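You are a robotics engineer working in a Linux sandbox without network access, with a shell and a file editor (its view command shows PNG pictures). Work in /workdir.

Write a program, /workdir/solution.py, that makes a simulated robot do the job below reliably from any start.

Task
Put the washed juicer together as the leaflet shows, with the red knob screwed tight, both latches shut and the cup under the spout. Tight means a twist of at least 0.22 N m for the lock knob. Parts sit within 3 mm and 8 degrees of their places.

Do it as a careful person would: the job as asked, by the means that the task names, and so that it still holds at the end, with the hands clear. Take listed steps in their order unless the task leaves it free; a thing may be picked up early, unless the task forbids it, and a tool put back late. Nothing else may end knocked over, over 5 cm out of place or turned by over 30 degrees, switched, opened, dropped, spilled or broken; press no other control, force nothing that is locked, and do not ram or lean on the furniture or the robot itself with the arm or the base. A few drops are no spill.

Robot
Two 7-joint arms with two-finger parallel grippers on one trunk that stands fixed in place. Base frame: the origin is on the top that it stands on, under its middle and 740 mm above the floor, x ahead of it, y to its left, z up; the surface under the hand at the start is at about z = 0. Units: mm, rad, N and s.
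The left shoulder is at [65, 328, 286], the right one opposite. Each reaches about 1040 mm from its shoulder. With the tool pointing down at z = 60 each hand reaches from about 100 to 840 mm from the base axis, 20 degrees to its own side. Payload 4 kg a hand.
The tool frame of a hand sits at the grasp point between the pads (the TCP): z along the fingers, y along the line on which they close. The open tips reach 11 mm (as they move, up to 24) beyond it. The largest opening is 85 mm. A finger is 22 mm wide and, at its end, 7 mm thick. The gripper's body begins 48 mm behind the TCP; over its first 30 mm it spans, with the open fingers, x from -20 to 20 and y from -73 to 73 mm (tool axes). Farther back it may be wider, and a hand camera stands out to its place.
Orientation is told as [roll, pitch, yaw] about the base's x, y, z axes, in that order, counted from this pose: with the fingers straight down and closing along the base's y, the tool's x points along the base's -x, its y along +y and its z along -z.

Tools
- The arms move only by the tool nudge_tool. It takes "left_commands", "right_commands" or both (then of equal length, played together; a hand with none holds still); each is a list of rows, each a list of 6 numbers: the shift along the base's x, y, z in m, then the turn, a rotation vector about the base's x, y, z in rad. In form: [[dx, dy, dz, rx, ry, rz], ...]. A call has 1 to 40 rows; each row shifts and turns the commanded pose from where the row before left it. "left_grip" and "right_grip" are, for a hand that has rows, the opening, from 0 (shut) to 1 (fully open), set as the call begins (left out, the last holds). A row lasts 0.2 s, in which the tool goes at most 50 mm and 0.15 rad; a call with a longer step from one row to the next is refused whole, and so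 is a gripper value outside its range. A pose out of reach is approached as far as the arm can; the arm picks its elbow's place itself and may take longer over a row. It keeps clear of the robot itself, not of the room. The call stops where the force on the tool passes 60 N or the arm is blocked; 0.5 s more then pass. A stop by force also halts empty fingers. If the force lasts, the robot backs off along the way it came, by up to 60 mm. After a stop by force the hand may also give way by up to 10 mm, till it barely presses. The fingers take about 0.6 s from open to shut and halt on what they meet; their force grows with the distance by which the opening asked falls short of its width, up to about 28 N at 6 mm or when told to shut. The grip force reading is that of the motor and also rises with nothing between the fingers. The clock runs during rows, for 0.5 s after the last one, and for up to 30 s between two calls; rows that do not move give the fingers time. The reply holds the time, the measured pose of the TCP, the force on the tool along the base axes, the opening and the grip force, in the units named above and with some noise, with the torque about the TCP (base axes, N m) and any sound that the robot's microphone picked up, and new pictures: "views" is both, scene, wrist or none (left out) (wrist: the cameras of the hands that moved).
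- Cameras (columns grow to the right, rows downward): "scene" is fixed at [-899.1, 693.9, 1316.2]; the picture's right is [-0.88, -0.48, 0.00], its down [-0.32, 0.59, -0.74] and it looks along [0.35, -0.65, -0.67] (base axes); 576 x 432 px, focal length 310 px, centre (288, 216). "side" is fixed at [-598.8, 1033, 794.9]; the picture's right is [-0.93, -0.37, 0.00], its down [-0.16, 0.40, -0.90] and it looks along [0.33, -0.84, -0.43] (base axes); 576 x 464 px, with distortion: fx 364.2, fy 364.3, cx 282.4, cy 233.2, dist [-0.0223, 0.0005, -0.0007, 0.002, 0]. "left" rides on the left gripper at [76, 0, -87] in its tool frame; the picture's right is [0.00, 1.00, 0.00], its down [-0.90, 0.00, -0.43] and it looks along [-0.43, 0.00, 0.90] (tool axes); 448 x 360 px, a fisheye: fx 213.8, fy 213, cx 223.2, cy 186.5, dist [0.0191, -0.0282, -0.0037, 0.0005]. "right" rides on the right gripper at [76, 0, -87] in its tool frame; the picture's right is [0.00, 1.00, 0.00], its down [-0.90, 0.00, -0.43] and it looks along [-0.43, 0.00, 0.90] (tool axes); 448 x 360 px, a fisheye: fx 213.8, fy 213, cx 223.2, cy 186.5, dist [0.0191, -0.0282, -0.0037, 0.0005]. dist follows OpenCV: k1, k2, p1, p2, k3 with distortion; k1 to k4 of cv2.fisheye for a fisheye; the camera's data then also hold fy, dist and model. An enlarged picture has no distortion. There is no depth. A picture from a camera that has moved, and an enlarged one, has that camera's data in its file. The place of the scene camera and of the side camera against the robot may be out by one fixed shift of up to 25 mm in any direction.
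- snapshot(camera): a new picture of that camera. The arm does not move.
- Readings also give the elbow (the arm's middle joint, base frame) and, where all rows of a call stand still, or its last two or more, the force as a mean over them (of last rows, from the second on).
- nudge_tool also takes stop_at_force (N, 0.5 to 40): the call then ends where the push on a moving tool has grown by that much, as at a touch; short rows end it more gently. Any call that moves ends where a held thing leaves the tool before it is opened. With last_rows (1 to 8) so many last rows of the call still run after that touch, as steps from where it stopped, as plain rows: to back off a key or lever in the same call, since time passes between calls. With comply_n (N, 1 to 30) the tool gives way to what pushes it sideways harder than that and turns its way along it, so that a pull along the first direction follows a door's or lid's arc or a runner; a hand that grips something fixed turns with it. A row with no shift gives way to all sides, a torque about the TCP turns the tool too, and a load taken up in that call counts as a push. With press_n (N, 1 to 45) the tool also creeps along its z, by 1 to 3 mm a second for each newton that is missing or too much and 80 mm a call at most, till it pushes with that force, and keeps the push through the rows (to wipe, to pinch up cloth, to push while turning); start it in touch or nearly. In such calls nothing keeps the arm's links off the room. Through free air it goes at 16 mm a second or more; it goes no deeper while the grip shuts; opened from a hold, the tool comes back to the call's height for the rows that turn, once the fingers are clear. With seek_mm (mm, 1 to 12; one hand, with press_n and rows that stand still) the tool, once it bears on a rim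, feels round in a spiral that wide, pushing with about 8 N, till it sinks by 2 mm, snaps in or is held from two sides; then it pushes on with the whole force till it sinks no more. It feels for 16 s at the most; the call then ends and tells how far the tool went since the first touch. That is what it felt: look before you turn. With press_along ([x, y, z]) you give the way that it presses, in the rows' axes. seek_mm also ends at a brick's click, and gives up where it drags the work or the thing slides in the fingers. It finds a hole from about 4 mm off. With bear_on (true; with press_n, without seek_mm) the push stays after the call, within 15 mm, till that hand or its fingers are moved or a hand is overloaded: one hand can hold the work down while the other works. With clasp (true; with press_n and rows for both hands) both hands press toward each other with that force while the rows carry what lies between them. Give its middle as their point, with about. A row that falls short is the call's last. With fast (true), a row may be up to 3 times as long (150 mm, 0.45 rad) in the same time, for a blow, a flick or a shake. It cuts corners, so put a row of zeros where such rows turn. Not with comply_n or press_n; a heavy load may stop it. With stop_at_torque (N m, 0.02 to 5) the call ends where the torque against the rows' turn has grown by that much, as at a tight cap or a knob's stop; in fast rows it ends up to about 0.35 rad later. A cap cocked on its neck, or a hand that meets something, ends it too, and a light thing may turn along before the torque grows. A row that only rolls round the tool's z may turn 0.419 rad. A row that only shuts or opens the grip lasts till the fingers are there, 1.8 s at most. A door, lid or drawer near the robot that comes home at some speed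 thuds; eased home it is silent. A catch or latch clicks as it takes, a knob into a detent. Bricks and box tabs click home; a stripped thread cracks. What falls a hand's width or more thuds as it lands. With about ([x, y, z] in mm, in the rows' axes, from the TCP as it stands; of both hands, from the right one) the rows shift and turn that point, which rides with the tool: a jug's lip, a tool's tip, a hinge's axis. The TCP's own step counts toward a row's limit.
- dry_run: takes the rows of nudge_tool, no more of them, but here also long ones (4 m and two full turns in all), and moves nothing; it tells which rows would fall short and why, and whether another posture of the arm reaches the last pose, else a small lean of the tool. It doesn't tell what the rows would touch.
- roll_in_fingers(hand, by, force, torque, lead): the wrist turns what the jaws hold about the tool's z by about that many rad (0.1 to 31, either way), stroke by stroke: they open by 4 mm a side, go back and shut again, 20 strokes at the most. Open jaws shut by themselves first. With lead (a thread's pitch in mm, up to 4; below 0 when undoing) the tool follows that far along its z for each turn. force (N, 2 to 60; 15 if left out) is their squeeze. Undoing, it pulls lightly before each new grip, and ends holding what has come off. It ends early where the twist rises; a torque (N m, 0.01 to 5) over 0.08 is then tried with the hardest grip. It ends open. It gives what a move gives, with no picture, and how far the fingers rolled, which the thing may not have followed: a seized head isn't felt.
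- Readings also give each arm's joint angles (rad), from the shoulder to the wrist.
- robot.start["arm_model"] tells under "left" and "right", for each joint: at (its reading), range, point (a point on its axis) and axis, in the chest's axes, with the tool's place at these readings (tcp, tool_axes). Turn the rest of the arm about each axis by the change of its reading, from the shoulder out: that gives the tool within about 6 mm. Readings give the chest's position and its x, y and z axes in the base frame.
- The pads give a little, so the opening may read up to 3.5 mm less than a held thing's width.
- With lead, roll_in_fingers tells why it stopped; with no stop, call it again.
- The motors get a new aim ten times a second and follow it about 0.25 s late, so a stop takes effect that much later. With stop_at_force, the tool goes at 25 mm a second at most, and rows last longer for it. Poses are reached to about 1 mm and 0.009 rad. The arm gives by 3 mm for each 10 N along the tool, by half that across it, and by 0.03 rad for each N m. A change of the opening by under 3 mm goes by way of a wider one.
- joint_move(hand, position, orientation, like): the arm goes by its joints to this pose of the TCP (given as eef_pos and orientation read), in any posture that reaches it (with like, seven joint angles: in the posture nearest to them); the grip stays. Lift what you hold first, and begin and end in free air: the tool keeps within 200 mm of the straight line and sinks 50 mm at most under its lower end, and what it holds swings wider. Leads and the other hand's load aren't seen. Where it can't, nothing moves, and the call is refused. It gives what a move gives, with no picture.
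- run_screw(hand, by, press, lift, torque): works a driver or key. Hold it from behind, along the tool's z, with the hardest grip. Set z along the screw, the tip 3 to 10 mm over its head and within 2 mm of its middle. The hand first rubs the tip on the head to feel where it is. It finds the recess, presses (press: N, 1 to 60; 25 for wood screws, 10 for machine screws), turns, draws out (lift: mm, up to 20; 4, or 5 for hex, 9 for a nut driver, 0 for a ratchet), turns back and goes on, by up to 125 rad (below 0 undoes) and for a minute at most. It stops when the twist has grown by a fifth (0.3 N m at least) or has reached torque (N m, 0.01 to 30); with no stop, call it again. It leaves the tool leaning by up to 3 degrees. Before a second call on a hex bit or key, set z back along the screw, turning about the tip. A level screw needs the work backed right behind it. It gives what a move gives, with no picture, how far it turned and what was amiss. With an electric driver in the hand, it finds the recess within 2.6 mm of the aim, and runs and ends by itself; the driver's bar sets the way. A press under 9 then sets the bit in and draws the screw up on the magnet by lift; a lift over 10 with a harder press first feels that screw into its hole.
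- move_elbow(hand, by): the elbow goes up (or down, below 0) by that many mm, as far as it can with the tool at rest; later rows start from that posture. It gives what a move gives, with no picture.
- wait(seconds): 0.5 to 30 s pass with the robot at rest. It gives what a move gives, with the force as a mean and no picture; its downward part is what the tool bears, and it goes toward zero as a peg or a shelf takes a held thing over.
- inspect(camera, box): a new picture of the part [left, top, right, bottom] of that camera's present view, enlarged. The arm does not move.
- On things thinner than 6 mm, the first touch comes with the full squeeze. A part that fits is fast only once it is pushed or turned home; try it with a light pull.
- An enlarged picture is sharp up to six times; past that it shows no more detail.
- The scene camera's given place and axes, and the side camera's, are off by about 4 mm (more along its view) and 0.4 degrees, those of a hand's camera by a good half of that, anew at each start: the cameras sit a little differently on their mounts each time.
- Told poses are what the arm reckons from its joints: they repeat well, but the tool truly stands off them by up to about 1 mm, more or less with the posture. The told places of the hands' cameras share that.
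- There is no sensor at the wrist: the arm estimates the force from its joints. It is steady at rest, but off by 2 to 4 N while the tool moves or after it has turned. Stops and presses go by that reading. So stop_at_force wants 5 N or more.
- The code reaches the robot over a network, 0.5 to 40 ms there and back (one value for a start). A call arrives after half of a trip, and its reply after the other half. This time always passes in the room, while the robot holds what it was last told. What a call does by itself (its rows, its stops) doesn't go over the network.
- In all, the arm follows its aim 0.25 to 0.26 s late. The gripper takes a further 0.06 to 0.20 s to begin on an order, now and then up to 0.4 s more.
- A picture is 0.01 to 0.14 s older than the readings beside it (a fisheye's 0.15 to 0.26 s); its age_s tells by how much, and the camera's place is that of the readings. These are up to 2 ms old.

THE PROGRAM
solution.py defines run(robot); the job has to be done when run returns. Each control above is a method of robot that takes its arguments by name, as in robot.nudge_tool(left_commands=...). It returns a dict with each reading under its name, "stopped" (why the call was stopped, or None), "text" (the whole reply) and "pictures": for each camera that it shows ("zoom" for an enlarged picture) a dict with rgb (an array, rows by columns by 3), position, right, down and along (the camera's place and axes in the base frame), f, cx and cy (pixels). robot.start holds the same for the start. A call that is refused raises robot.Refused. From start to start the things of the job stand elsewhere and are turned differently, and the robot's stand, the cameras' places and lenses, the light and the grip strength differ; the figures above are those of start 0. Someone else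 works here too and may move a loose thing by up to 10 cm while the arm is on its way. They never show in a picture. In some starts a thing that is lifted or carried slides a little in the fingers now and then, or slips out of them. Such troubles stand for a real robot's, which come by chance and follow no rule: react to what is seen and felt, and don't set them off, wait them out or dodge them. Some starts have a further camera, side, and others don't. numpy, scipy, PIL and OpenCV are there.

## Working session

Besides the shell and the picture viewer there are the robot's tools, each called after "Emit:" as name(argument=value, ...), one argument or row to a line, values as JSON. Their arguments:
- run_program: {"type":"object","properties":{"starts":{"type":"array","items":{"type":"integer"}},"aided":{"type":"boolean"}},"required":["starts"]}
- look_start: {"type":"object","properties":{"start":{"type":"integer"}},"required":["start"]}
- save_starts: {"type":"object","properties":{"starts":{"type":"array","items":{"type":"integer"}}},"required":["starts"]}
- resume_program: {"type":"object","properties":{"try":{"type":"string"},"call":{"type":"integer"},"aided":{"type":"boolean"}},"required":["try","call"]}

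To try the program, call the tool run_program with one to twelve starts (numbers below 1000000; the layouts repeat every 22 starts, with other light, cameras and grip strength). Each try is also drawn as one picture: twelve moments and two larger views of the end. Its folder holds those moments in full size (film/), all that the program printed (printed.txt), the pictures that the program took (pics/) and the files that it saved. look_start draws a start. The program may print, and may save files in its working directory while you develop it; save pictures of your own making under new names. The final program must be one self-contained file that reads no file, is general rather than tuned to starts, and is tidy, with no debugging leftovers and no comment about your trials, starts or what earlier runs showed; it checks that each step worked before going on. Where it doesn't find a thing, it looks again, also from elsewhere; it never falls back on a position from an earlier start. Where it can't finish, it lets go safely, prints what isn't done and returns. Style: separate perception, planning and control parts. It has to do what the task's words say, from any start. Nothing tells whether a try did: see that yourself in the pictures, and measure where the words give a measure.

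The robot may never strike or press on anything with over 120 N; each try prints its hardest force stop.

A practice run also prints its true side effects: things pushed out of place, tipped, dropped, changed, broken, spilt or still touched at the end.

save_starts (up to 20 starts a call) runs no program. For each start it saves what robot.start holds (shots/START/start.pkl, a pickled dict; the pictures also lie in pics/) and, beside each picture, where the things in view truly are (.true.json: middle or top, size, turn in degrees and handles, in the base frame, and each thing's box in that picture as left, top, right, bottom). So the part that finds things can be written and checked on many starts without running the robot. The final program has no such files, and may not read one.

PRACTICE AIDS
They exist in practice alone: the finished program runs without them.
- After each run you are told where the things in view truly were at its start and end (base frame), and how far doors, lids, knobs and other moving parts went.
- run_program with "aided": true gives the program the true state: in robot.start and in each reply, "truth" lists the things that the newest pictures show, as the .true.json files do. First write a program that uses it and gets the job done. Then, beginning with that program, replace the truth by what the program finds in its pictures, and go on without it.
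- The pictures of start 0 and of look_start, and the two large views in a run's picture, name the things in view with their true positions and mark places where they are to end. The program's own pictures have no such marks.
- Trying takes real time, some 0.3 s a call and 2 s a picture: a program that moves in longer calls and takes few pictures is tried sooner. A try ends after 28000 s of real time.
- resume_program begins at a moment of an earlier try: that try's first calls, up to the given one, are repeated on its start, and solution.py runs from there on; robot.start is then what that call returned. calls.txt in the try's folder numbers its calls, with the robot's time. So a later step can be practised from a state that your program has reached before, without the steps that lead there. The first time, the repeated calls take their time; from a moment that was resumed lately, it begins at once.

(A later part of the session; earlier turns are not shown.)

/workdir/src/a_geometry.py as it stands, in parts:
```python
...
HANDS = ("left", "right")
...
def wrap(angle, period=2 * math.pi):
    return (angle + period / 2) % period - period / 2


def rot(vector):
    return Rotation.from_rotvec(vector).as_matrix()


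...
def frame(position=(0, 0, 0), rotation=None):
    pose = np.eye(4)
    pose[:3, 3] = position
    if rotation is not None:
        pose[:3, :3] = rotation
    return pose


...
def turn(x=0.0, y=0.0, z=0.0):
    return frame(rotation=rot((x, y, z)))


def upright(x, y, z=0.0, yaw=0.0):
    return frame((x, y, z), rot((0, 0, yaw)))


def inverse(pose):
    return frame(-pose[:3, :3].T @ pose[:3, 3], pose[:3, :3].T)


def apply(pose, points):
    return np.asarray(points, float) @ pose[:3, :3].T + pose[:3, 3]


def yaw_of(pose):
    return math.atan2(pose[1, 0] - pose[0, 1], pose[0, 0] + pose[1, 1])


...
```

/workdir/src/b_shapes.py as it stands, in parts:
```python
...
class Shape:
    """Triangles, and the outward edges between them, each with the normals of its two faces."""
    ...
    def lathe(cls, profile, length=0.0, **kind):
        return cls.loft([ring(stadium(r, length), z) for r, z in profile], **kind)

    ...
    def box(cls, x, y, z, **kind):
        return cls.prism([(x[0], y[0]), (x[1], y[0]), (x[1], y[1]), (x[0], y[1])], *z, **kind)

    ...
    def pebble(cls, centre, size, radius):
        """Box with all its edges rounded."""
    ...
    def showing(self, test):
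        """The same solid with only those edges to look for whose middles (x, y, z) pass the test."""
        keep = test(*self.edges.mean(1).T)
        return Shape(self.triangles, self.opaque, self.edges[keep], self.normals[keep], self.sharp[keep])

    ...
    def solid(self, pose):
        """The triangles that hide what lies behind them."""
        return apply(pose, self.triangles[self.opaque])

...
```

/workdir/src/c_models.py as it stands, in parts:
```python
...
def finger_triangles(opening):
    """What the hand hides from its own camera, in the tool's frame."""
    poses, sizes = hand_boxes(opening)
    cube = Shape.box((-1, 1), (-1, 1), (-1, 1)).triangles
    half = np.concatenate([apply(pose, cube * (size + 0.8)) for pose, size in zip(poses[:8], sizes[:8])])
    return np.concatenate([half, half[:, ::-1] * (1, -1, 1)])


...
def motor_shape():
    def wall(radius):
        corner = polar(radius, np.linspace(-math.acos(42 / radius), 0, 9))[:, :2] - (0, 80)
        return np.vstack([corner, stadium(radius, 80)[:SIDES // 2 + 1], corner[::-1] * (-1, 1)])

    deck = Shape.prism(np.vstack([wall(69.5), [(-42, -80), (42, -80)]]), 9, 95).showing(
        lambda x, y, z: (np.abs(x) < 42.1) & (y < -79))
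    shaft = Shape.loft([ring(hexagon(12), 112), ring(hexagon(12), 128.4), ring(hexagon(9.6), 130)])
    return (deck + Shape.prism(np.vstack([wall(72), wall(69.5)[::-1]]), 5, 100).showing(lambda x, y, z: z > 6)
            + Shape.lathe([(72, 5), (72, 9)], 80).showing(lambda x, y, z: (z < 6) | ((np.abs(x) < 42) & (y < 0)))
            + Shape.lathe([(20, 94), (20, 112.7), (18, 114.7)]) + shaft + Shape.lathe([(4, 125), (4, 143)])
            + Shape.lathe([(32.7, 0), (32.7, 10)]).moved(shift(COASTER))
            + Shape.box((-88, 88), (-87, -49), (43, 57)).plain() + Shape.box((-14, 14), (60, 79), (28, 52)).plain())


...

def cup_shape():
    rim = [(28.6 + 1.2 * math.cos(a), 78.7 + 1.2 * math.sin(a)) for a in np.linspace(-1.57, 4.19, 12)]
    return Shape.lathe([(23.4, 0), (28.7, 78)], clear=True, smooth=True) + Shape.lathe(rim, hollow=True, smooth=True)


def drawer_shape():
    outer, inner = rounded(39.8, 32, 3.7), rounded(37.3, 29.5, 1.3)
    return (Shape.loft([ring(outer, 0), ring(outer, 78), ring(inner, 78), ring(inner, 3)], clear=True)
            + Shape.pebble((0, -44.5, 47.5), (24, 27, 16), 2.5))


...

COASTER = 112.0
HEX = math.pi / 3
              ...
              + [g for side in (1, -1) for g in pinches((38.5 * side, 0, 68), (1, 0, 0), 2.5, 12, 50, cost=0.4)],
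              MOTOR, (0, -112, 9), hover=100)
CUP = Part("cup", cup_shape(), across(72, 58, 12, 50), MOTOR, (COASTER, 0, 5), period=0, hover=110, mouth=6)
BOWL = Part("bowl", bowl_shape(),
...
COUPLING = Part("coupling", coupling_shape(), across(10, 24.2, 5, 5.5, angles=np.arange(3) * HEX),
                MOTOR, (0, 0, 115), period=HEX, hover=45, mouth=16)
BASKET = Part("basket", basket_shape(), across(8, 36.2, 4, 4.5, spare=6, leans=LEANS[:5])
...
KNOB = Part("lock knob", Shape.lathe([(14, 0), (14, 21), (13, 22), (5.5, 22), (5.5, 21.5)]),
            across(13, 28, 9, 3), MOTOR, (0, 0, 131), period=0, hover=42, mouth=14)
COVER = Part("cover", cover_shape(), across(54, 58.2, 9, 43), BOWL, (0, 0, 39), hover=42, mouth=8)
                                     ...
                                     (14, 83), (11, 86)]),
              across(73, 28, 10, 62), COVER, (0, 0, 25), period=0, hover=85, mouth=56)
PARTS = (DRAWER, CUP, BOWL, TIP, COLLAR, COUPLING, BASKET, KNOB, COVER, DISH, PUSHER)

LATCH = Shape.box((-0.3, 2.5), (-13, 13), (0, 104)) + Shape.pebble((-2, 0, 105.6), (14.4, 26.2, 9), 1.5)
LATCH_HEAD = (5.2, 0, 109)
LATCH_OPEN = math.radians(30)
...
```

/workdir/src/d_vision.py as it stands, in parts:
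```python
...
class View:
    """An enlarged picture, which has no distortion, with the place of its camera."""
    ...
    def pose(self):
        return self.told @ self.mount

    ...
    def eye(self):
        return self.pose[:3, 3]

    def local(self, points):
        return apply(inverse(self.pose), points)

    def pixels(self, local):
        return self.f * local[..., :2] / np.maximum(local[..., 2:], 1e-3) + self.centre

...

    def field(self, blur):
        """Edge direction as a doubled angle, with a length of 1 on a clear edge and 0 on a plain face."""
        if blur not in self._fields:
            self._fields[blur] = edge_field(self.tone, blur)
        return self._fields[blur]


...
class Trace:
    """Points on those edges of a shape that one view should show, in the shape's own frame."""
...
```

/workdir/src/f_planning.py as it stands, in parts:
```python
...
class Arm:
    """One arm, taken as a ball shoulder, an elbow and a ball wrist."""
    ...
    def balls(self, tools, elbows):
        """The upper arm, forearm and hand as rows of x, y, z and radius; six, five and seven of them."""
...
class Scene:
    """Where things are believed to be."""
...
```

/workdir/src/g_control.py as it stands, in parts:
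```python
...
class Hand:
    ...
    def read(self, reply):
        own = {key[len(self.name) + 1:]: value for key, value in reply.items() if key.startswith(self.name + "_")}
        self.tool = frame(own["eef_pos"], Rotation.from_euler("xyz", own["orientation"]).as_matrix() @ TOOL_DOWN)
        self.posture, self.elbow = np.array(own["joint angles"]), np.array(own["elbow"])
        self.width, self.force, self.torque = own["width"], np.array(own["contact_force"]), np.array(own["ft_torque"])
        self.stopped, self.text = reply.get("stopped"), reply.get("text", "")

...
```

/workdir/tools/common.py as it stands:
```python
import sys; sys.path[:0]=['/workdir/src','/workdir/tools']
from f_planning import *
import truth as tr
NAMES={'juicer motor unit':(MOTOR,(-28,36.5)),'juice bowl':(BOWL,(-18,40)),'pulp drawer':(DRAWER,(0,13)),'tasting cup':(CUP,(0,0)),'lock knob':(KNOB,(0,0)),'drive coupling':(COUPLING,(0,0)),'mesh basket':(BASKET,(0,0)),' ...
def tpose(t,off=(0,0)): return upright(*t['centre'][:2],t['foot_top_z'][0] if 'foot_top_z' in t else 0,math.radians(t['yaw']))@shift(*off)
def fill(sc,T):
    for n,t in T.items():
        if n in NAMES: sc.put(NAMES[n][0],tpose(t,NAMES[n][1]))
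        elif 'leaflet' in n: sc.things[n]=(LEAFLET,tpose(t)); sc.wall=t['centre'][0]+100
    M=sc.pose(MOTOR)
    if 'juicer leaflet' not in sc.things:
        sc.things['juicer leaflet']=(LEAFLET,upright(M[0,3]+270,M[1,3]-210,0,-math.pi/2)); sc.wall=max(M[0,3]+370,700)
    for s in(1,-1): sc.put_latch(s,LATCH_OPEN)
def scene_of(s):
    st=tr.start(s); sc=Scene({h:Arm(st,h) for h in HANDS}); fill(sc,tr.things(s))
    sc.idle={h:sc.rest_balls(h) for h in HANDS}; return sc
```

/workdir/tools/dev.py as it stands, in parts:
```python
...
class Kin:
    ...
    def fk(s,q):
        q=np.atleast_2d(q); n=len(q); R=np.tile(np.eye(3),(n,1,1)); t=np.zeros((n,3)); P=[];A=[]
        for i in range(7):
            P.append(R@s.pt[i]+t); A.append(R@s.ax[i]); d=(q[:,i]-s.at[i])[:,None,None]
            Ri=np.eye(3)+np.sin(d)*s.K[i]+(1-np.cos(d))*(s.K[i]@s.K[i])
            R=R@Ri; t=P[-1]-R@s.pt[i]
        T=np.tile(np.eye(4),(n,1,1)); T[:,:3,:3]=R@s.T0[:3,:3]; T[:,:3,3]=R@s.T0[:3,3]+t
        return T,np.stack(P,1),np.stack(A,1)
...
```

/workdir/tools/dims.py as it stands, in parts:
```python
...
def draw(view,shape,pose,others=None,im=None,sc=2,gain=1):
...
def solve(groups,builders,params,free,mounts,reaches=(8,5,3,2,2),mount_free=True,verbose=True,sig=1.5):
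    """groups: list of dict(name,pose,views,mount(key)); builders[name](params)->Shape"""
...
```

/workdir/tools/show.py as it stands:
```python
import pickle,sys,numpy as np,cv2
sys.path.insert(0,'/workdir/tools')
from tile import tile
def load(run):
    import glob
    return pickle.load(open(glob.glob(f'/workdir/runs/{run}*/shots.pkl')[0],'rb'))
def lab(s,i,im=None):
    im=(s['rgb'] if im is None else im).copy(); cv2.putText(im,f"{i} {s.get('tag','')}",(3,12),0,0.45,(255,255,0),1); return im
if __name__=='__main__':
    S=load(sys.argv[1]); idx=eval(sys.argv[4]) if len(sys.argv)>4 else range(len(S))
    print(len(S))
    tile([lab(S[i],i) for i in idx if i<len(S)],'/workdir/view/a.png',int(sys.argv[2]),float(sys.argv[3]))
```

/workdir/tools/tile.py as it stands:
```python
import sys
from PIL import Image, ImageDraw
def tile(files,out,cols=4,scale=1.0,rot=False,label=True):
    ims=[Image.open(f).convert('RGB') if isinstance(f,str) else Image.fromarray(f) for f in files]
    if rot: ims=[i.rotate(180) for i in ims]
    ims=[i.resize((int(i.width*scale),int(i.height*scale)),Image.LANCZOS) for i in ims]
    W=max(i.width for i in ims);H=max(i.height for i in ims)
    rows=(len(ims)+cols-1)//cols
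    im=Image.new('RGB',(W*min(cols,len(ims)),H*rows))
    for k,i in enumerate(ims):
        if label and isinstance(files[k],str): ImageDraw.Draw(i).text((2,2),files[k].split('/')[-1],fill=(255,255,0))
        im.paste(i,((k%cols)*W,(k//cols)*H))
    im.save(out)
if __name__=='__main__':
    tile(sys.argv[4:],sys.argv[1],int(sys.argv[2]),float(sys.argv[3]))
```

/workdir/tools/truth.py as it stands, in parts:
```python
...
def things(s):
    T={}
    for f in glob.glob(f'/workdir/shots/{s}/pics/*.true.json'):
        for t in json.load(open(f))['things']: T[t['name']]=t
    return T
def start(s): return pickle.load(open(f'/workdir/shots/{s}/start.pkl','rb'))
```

View /workdir/view/a.png

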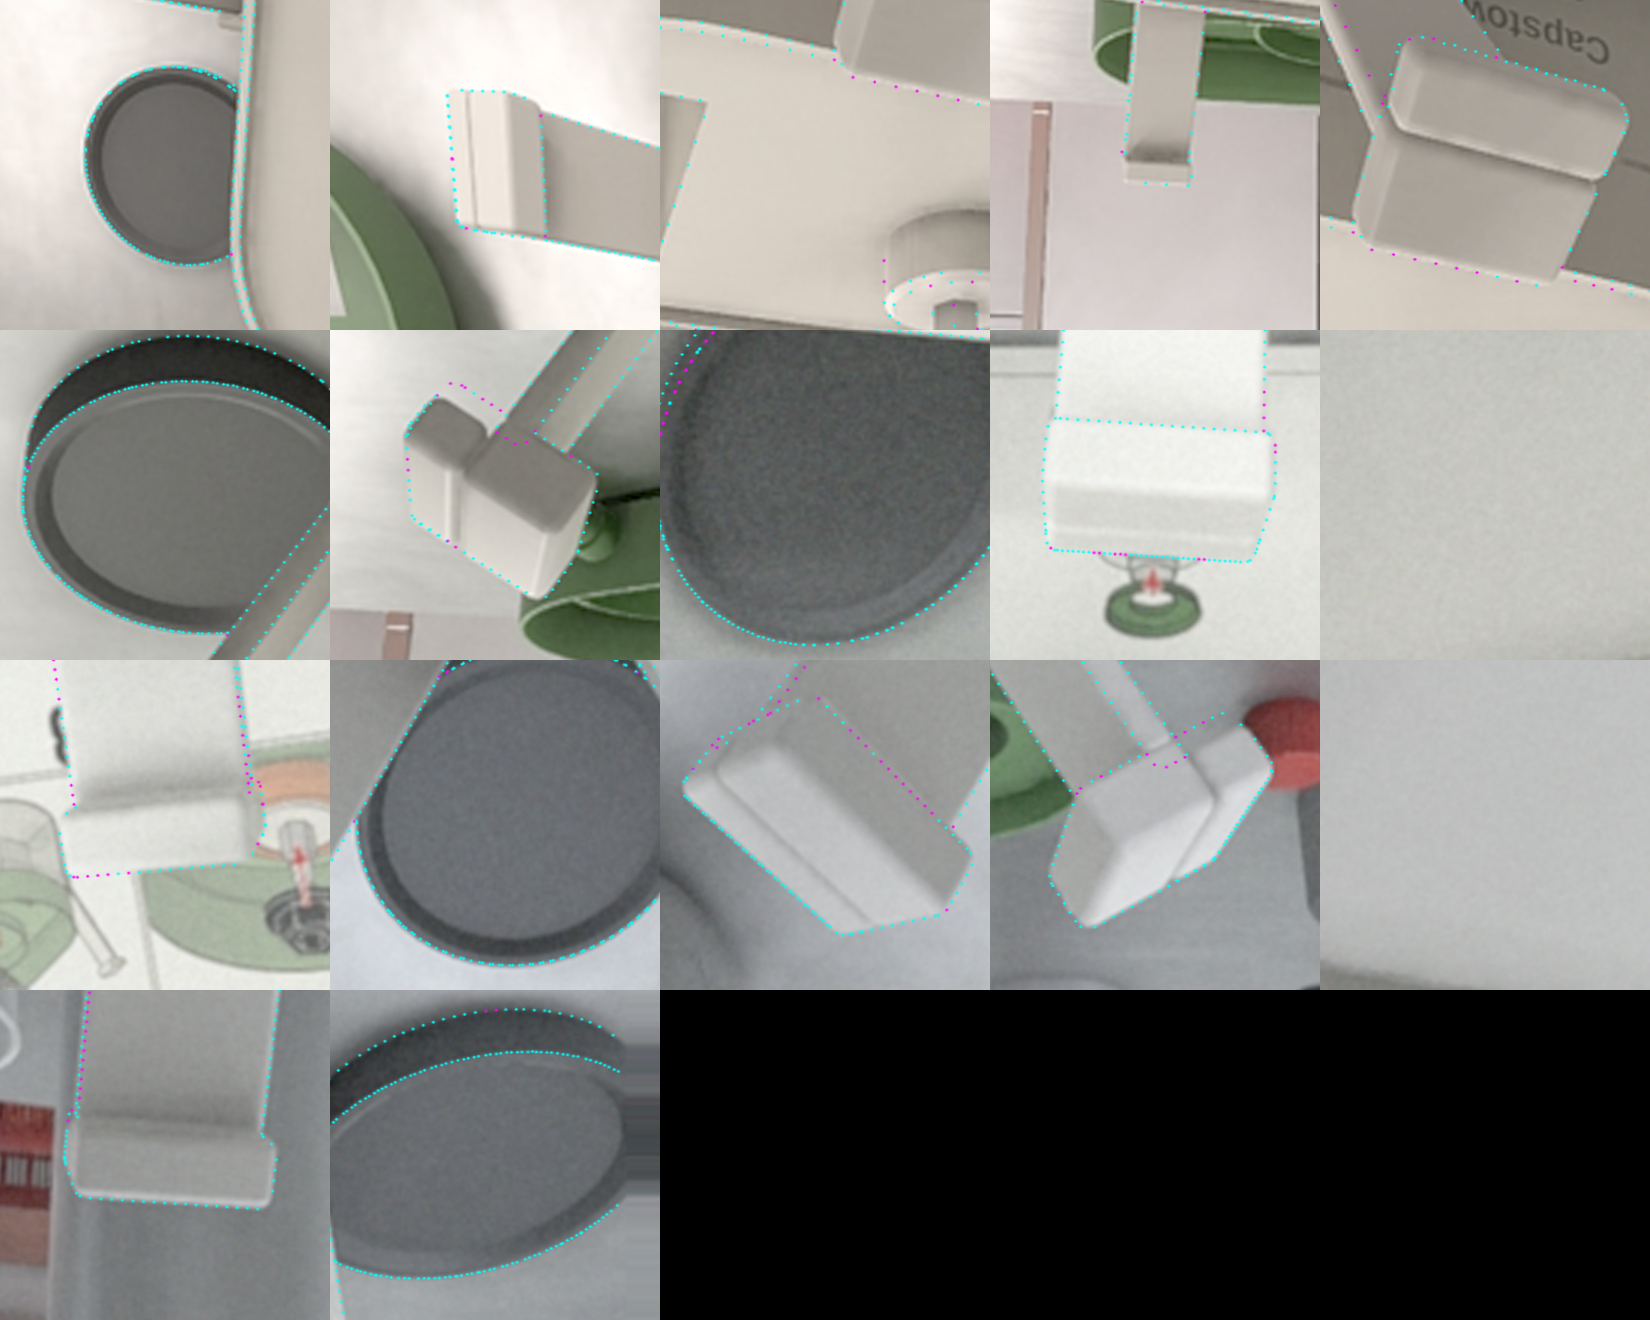

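```bash
cd /workdir; python3 - <<'E'
p='src/c_models.py'; s=open(p).read()
s=s.replace("Shape.lathe([(32.7, 0), (32.7, 10)])","Shape.lathe([(36, 0), (36, 11), (33, 11), (33, 8)])").replace("COASTER = 112.0","COASTER = 107.0").replace("(COASTER, 0, 5)","(COASTER, 0, 8)")
s=s.replace("Shape.lathe([(4, 125), (4, 143)])","Shape.lathe([(3.9, 125), (3.9, 143), (2.9, 144)])")
s=s.replace("LATCH = Shape.box((-0.3, 2.5), (-13, 13), (0, 104)) + Shape.pebble((-2, 0, 105.6), (14.4, 26.2, 9), 1.5)","LATCH = (Shape.box((-0.3, 3.3), (-12.6, 12.6), (0, 104)) + Shape.pebble((-2.6, 0, 105.7), (13.2, 26, 9), 1.5)\n         + Shape.pebble((7, 0, 107), (8, 26, 6.2), 1.5))")
s=s.replace("LATCH_HEAD = (5.2, 0, 109)","LATCH_HEAD = (10.8, 0, 109)")
s=s.replace("(0, -112, 9)","(0, -112.6, 9.7)").replace("MOTOR, (0, 0, 115)","MOTOR, (0, 0, 114.3)").replace("(0, 0, 131)","(0, 0, 130)").replace("COVER, (0, 0, 25)","COVER, (0, 0, 28)")
open(p,'w').write(s)
E
cd tools; cat > d9.py <<'E'
from dims import *
import pickle,glob
G,mounts=pickle.load(open('/tmp/G7.pkl','rb'))
def unpack(d): 
    v=View(dict(rgb=cv2.imdecode(d['png'],1),f=d['f'],cx=d['cx'],cy=d['cy'],position=d['told'][:3,3],right=d['told'][:3,0],down=d['told'][:3,1],along=d['told'][:3,2]),d['mount'],d['blockers']); return v
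sh=pickle.load(open('/workdir/runs/007_start21/shots.pkl','rb')); ss=sh[12:15]; t=ss[0]['truth']['tasting cup']
gs=[dict(name='cup',pose=upright(*t['centre'][:2],0,0),views=[View(s) for s in ss],mount='a')]; M={'a':frame([2.8,-1.14,-2.3],rot(np.radians([.28,.06,.02])))}
for r,ns in(('011_start14',(11,12)),('011_start19',(10,11))):
    D=[pickle.load(open(f'/workdir/runs/{r}/fits/{n:03d}.pkl','rb')) for n in ns]; t=D[0]['truth']['tasting cup']
    gs.append(dict(name='cup',pose=upright(*t['centre'][:2],0,0),views=[unpack(d['views'][0]) for d in D],mount=r)); M[r]=D[0]['views'][0]['mount']
P={'cup.'+k:v for k,v in dict(r0=23.,r1=28.3,R=28.6,z=78.7,a=1.2).items()}
def cup(p):
    g=type('O',(),{k[4:]:v for k,v in p.items()})
    rim=[(g.R+g.a*math.cos(a),g.z+g.a*math.sin(a)) for a in np.linspace(-1.57,4.19,12)]
    return Shape.lathe([(g.r0,0),(g.r1,78)],clear=True,smooth=True)+Shape.lathe(rim,hollow=True,smooth=True)
solve(gs,{'cup':cup},P,list(P),M,reaches=(10,8,5,3,2),mount_free=False)
for g in gs: print(g['pose'][:3,3])
tile([draw(v,cup(P),g['pose'],sc=1,gain=1.2) for g in gs for v in g['views']],'/workdir/view/a.png',4,1)
E
OMP_NUM_THREADS=1 python3 d9.py
```

```text
cup.r0 23.09(0.06); cup.r1 28.40(0.06); cup.R 28.35(0.03); cup.z 79.49(0.07); cup.a 1.17(0.01)
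a [ 2.8  -1.14 -2.3 ] [0.28 0.06 0.02]
011_start14 [ 2.33 -1.41 -1.64] [ 0.05  0.25 -0.01]
011_start19 [ 2.39 -0.05  6.09] [-0.03  0.01 -0.04]
[ 2.32955959e+02 -8.86964495e+02  1.49280687e-03]
[ 1.95508496e+02 -1.40617505e+02 -1.03741307e-03]
[ 1.28255178e+02 -4.51733364e+02  2.98589716e-04]
```

View /workdir/view/a.png

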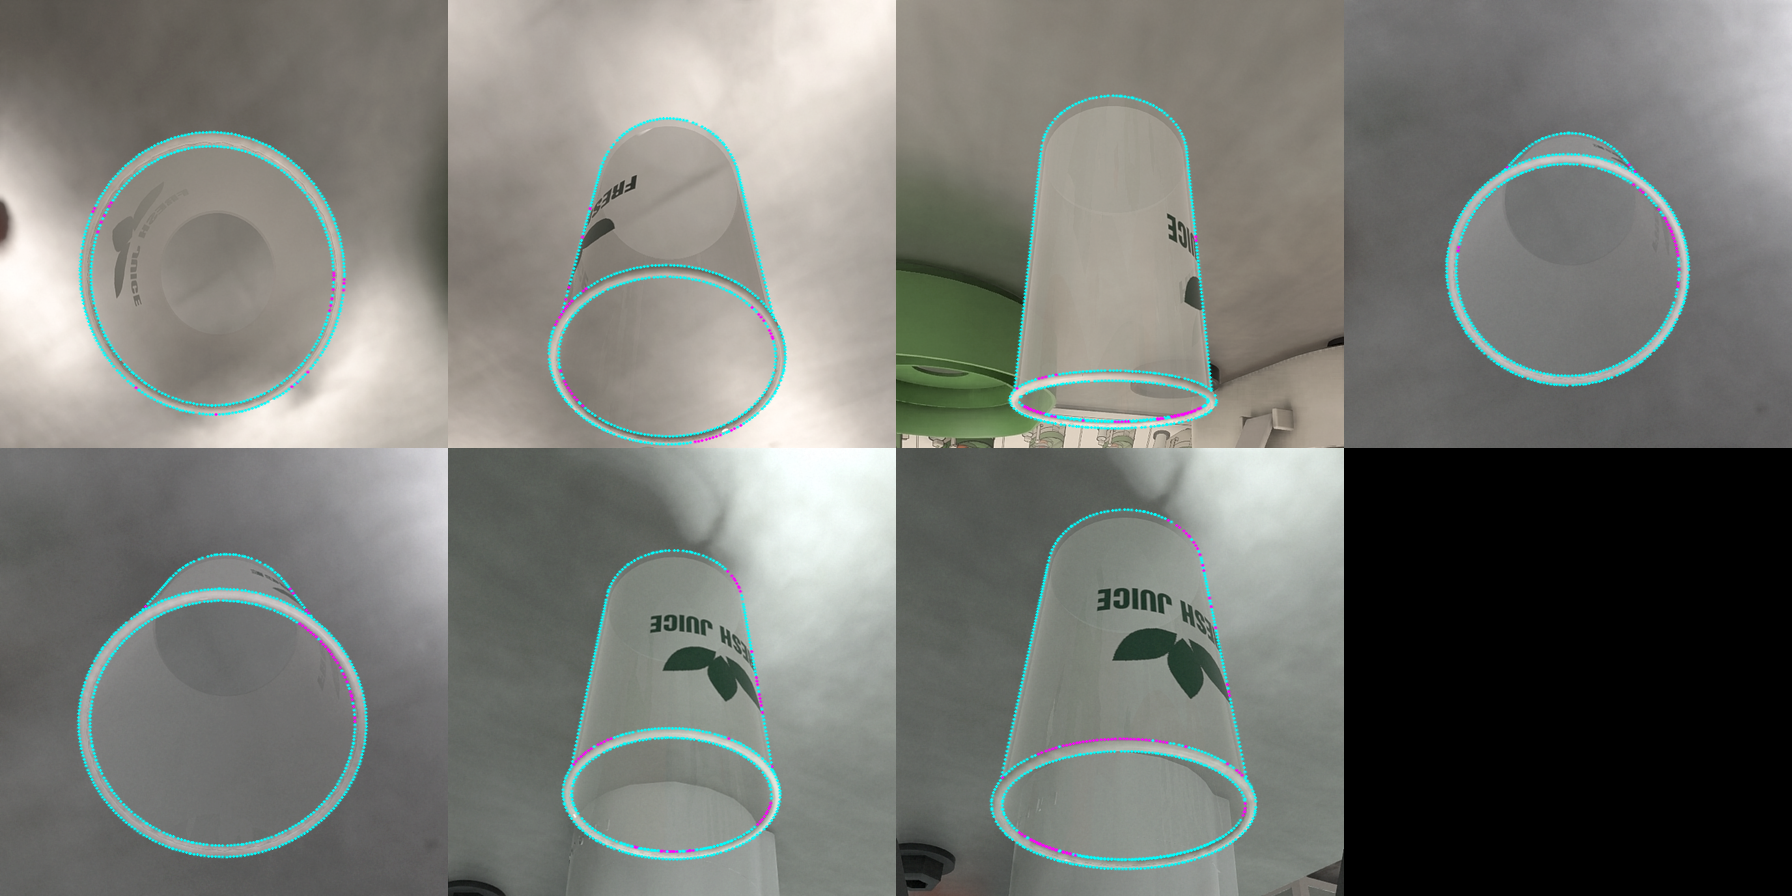

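```bash
cd /workdir; python3 - <<'E'
p='src/c_models.py'; s=open(p).read()
a=s.index('def cup_shape'); b=s.index('def drawer_shape')
s=s[:a]+'''def cup_shape():
    rim = [(28.35 + 1.17 * math.cos(a), 79.5 + 1.17 * math.sin(a)) for a in np.linspace(-1.57, 4.19, 12)]
    floor = Shape.lathe([(23, 2.9), (23, 3)], clear=True).showing(lambda x, y, z: z > 2.95)
    return Shape.lathe([(23.1, 0), (28.5, 79)], clear=True, smooth=True) + floor + Shape.lathe(rim, hollow=True, smooth=True)


'''+s[b:]
open(p,'w').write(s)
p='src/d_vision.py'; s=open(p).read()
s=s.replace('''    def field(self, blur):''','''    def open_to_view(self, triangles):
        """1 for each pixel that neither the triangles nor the robot cover, else 0."""
        faces = self.local(np.concatenate([triangles, self.blockers]))
        corners = self.pixels(faces[(faces[..., 2] > 5).all(1)])
        corners = corners[(corners.max(1) > 0).all(1) & (corners.min(1) < self.size).all(1)]
        mask = np.ones(self.size[::-1], np.uint8)
        for corner in np.round(corners).astype(np.int32):
            cv2.fillConvexPoly(mask, corner, 0)
        return cv2.erode(mask, np.ones((5, 5), np.uint8))

    def field(self, blur):''')
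open(p,'w').write(s)
E
cat >> src/e_search.py <<'E'


# ======================================================================================
# Perception, part 3: finding things anywhere on the table
# ======================================================================================

CELL = 2.5
LEVEL = 8.0


def level_edges(view, known):
    """The view's edges as they would run on a level plane, times their weight, and that weight."""
    field = view.field(0)
    angle = np.arctan2(field[..., 1], field[..., 0]) / 2
    u, v = ((np.indices(view.size[::-1])[::-1] - view.centre[:, None, None]) / view.f).astype(np.float32)
    axes = view.pose[:3, :3].astype(np.float32)
    across = np.dstack([np.cos(angle), np.sin(angle), -u * np.cos(angle) - v * np.sin(angle)]) @ axes[:2].T
    doubled = 2 * np.arctan2(across[..., 1], across[..., 0])
    steepness = -(axes[2, 0] * u + axes[2, 1] * v + axes[2, 2]) / np.sqrt(1 + u * u + v * v)
    weight = np.clip(steepness - 0.3, 0, 1) ** 2 * view.open_to_view(known)
    blur = CELL * view.f / view.eye[2]
    strength = np.hypot(field[..., 0], field[..., 1]) * weight * math.sqrt(1 + blur * blur / 2.5)
    return cv2.GaussianBlur(np.dstack([strength * np.cos(doubled), strength * np.sin(doubled), weight]), (0, 0), blur)


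@functools.lru_cache(maxsize=None)
def top_edges(shape):
    """Points on the edges that show from above, and the way that each runs."""
    corners = shape.triangles.reshape(-1, 3)
    reach = np.abs(corners[:, :2]).max() * 1.4
    above = View(dict(rgb=np.zeros((200, 200, 3), np.uint8), f=100 * 1500 / reach, cx=100, cy=100,
                      position=(0, 0, 1500), right=(1, 0, 0), down=(0, -1, 0), along=(0, 0, -1)))
    trace = Trace(above, shape, np.eye(4), step=0.5, most=5000)
    keep = np.flatnonzero(np.abs(trace.along[:, 2]) < 0.85)
    keep = keep[np.linspace(0, len(keep) - 1, 110).astype(int)]
    return trace.points[keep], np.arctan2(trace.along[keep, 1], trace.along[keep, 0])


class Overview:
    """The edges of many views, laid on level planes over a patch of the table, with known things left out."""

    def __init__(self, views, low, high, known):
        self.low = np.array(low, float)
        self.count = np.ceil((np.array(high) - low) / CELL).astype(int)
        self.layers = [(view, level_edges(view, known)) for view in views]
        self._levels = {}

    def level(self, number):
        """Edge field and weight of evidence on one level, indexed by x and y."""
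        if number not in self._levels:
            plane = np.array([[0, CELL, self.low[0]], [CELL, 0, self.low[1]], [0, 0, number * LEVEL], [0, 0, 1]])
            total = np.zeros((*self.count, 3), np.float32)
            for view, layer in self.layers:
                lens = np.array([[view.f, 0, view.centre[0]], [0, view.f, view.centre[1]], [0, 0, 1]])
                total += cv2.warpPerspective(layer, lens @ inverse(view.pose)[:3] @ plane, tuple(self.count[::-1]),
                                             flags=cv2.INTER_LINEAR | cv2.WARP_INVERSE_MAP)
            self._levels[number] = (total[..., 0] / (total[..., 2] + 0.05), total[..., 1] / (total[..., 2] + 0.05))
        return self._levels[number]

    def candidates(self, shape, period, most, yaws=None):
        """The upright poses at which the shape's edges are borne out best."""
        points, headings = top_edges(shape)
        lever = np.linalg.norm(points[:, :2], axis=1).mean()
        stride = 2 if lever > 55 else 1
        if yaws is None:
            yaws = np.linspace(0, period, math.ceil(period * lever / (1.6 * CELL * stride)) or 1, endpoint=False)
        pad = int(np.linalg.norm(points[:, :2], axis=1).max() / CELL / stride) + 2
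        numbers = np.round(points[:, 2] / LEVEL).astype(int)
        numbers = np.where(numbers > 18, numbers // 4 * 4 + 1, numbers)
        fields = {n: [np.pad(cv2.blur(plane, (stride * 2 - 1,) * 2)[::stride, ::stride], pad) for plane in self.level(n)]
                  for n in set(numbers)}
        rows, columns = -(-self.count // stride)
        best, best_yaw = np.full((rows, columns), -np.inf, np.float32), np.zeros((rows, columns), np.float32)
        for yaw in yaws:
            total = np.zeros_like(best)
            cells = np.round(apply(turn(z=yaw), points)[:, :2] / CELL / stride).astype(int) + pad
            for (i, j), number, heading in zip(cells, numbers, 2 * (headings + yaw)):
                for plane, share in zip(fields[number], (-math.cos(heading), -math.sin(heading))):
                    cv2.scaleAdd(plane[i:i + rows, j:j + columns], share, total, total)
            best_yaw[total > best] = yaw
            best = np.maximum(best, total)
        peaks = np.argwhere(best == ndimage.maximum_filter(best, int(lever / CELL / stride) + 3))
        peaks = peaks[np.argsort(-best[tuple(peaks.T)])[:most]]
        return [(upright(*(self.low + peak * CELL * stride), 0, best_yaw[tuple(peak)]), best[tuple(peak)] / len(points)) for peak in peaks]
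E
cat > tools/s1.py <<'E'
from common import *
import pickle,time,glob
from dev import Kin
from tile import tile
cv2.setNumThreads(1)
BALL=Shape.lathe([(0.45,-.95),(1.05,-.35),(1.05,.35),(0.45,.95)]).triangles
def ball_tris(balls):
    o=np.array([(1,0,0),(0,1,0),(-1,0,0),(0,-1,0)])*1.45; t=np.array([[o[k],o[(k+1)%4],(0,0,1.45)] for k in range(4)]); t=np.concatenate([t,t[:,::-1]*(1,1,-1)])
    return (balls[:,None,None,:3]+t*balls[:,None,None,3:]).reshape(-1,3,3)
def load(s):
    S=pickle.load(open(f'/workdir/runs/009_start{s}/shots.pkl','rb'))[:18]; st=tr.start(s); arms={h:Arm(st,h) for h in HANDS}; kin={h:Kin(st,h) for h in HANDS}; V=[]
    for k,p in enumerate(S):
        B=[apply(p['tool'],finger_triangles(85))]
        for o in (S[k//6*6],S[k//6*6+3]):
            h=o['hand']; b=arms[h].balls(o['tool'],kin[h].fk(np.array(o['q']))[1][0,3]); B.append(ball_tris(b[:11] if h==p['hand'] else b))
        V.append(View(p,None,np.concatenate(B)))
    return V,arms,{**tr.things(s),**S[17]['truth']}
if __name__=='__main__':
  for s in eval(sys.argv[1]):
    V,arms,T=load(s); sc=Scene(arms); t0=time.time()
    known=np.concatenate([sh.solid(p) for sh,p in sc.things.values()])
    O=Overview(V,(-120,-1150),(780,650),known); out=[]
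    for n,(p,off) in NAMES.items():
        C=O.candidates(p.shape,p.period,8); tp=tpose(T[n],off)
        d=[np.linalg.norm(c[:2,3]-tp[:2,3]) for c,_ in C]; k=int(np.argmin(d))
        out.append(f"{p.name.split()[-1][:4]} r{k} d{d[k]:.0f} y{math.degrees(wrap(yaw_of(C[k][0])-yaw_of(tp),p.period)) if p.period else 0:.0f} {C[k][1]:.2f}/{C[1 if k==0 else 0][1]:.2f}")
    print(s,'|'.join(out),round(time.time()-t0,1),flush=True)
    tile([np.uint8(np.clip(np.hypot(*O.level(k))*255,0,255)) for k in (0,2,10,12)],'/workdir/view/a.png',2,1.2)
E
cd tools; export OMP_NUM_THREADS=1 OPENBLAS_NUM_THREADS=1; python3 s1.py "[21,7,0]"
```

```text
Traceback (most recent call last):
  File "/workdir/tools/s1.py", line 20, in <module>
    V,arms,T=load(s); sc=Scene(arms); t0=time.time()
             ~~~~^^^
  File "/workdir/tools/s1.py", line 15, in load
    h=o['hand']; b=arms[h].balls(o['tool'],kin[h].fk(np.array(o['q']))[1][0,3]); B.append(ball_tris(b[:11] if h==p['hand'] else b))
                                           ~~~~~~~~~^^^^^^^^^^^^^^^^^^
  File "/workdir/tools/dev.py", line 14, in fk
    P.append(R@s.pt[i]+t); A.append(R@s.ax[i]); d=(q[:,i]-s.at[i])[:,None,None]
                                                   ~~~~~~^~~~~~~~
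TypeError: unsupported operand type(s) for -: 'dict' and 'float'
```

View /workdir/view/a.png

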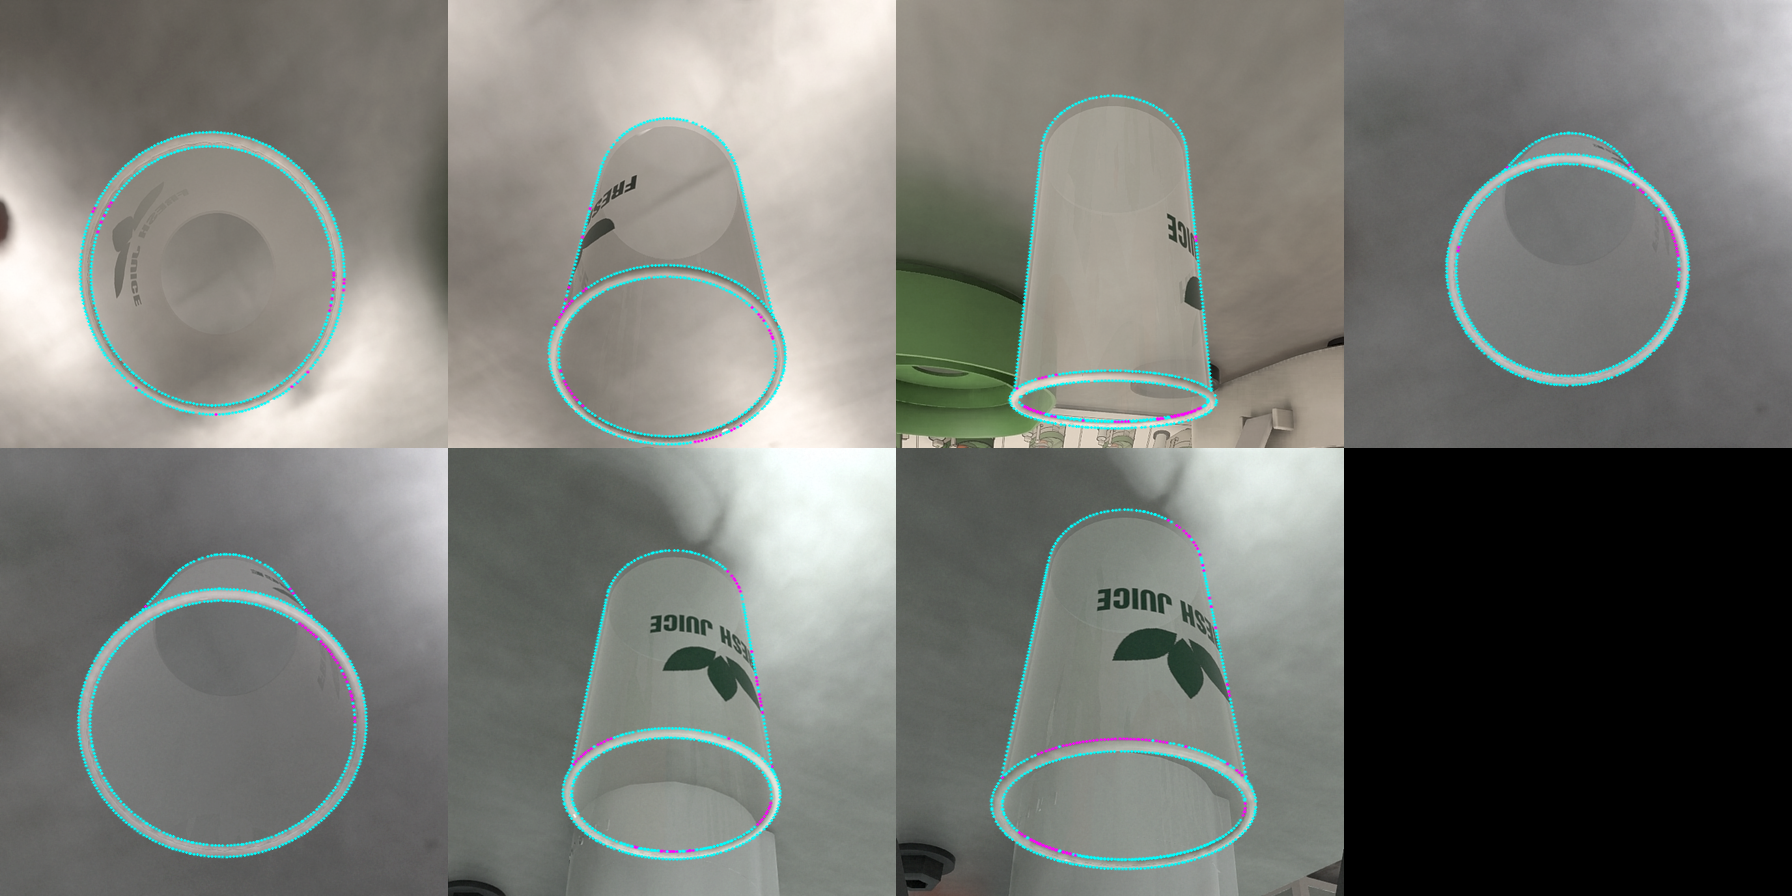

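```bash
cd /workdir && ls -la . src tools && wc -l src/*.py tools/*.py
```

```text
.:
total 124
drwxr-xr-x  9 agent agent  4096 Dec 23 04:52 .
drwxr-xr-x 22 root  root   4096 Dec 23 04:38 ..
drwxr-xr-x  2 agent agent  4096 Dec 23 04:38 pics
drwxr-xr-x 24 agent agent  4096 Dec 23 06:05 runs
drwxr-xr-x 26 agent agent  4096 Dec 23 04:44 shots
-rw-r--r--  1 agent agent 84786 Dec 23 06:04 solution.py
drwxr-xr-x  3 agent agent  4096 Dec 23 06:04 src
drwxr-xr-x  3 agent agent  4096 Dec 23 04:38 start0
drwxr-xr-x  3 agent agent  4096 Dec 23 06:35 tools
drwxr-xr-x  2 agent agent  4096 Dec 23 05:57 view

src:
total 108
drwxr-xr-x 3 agent agent  4096 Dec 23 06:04 .
drwxr-xr-x 9 agent agent  4096 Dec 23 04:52 ..
drwxr-xr-x 2 agent agent  4096 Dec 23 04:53 __pycache__
-rw-r--r-- 1 agent agent  2661 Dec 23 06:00 a_geometry.py
-rw-r--r-- 1 agent agent  6798 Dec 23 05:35 b_shapes.py
-rw-r--r-- 1 agent agent 12037 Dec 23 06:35 c_models.py
-rw-r--r-- 1 agent agent 10875 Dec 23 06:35 d_vision.py
-rw-r--r-- 1 agent agent  7580 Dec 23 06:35 e_search.py
-rw-r--r-- 1 agent agent 25973 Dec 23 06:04 f_planning.py
-rw-r--r-- 1 agent agent  5448 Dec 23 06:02 g_control.py
-rw-r--r-- 1 agent agent 13672 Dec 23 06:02 h_job.py

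tools:
total 136
drwxr-xr-x 3 agent agent 4096 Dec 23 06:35 .
drwxr-xr-x 9 agent agent 4096 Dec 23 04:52 ..
drwxr-xr-x 2 agent agent 4096 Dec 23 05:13 __pycache__
-rw-r--r-- 1 agent agent  679 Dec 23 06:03 build.py
-rw-r--r-- 1 agent agent 1181 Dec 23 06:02 common.py
-rw-r--r-- 1 agent agent  572 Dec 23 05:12 d1.py
-rw-r--r-- 1 agent agent 1502 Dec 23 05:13 d2.py
-rw-r--r-- 1 agent agent 1395 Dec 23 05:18 d3.py
-rw-r--r-- 1 agent agent 1680 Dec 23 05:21 d4.py
-rw-r--r-- 1 agent agent 1391 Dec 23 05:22 d5.py
-rw-r--r-- 1 agent agent 1862 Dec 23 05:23 d6.py
-rw-r--r-- 1 agent agent  874 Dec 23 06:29 d7.py
-rw-r--r-- 1 agent agent 1474 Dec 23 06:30 d8.py
-rw-r--r-- 1 agent agent 1446 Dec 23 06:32 d9.py
-rw-r--r-- 1 agent agent 5956 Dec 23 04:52 dev.py
-rw-r--r-- 1 agent agent 3605 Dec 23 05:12 dims.py
-rw-r--r-- 1 agent agent 2819 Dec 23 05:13 explore2.py
-rw-r--r-- 1 agent agent  414 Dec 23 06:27 fits.py
-rw-r--r-- 1 agent agent 5427 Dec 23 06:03 hooks.py
-rw-r--r-- 1 agent agent 1511 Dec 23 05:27 layouts.py
-rw-r--r-- 1 agent agent  996 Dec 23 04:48 mosaic.py
-rw-r--r-- 1 agent agent 1182 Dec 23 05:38 p1.py
-rw-r--r-- 1 agent agent  662 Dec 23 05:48 p2.py
-rw-r--r-- 1 agent agent 1238 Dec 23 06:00 p3.py
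-rw-r--r-- 1 agent agent 6020 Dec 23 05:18 protos.py
-rw-r--r-- 1 agent agent 1392 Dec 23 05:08 rect.py
-rw-r--r-- 1 agent agent 1759 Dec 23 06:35 s1.py
-rw-r--r-- 1 agent agent  591 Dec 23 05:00 show.py
-rw-r--r-- 1 agent agent  790 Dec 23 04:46 tile.py
-rw-r--r-- 1 agent agent  264 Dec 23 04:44 truth.py
-rw-r--r-- 1 agent agent   97 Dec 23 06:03 x1.py
   100 src/a_geometry.py
   145 src/b_shapes.py
   212 src/c_models.py
   215 src/d_vision.py
   138 src/e_search.py
   484 src/f_planning.py
   105 src/g_control.py
   290 src/h_job.py
    13 tools/build.py
    16 tools/common.py
    11 tools/d1.py
    14 tools/d2.py
    22 tools/d3.py
    23 tools/d4.py
    20 tools/d5.py
    26 tools/d6.py
    14 tools/d7.py
    19 tools/d8.py
    18 tools/d9.py
    85 tools/dev.py
    53 tools/dims.py
    53 tools/explore2.py
     9 tools/fits.py
    79 tools/hooks.py
    24 tools/layouts.py
    16 tools/mosaic.py
    22 tools/p1.py
    15 tools/p2.py
    18 tools/p3.py
    80 tools/protos.py
    20 tools/rect.py
    28 tools/s1.py
    12 tools/show.py
    15 tools/tile.py
     7 tools/truth.py
     4 tools/x1.py
  2425 total
```

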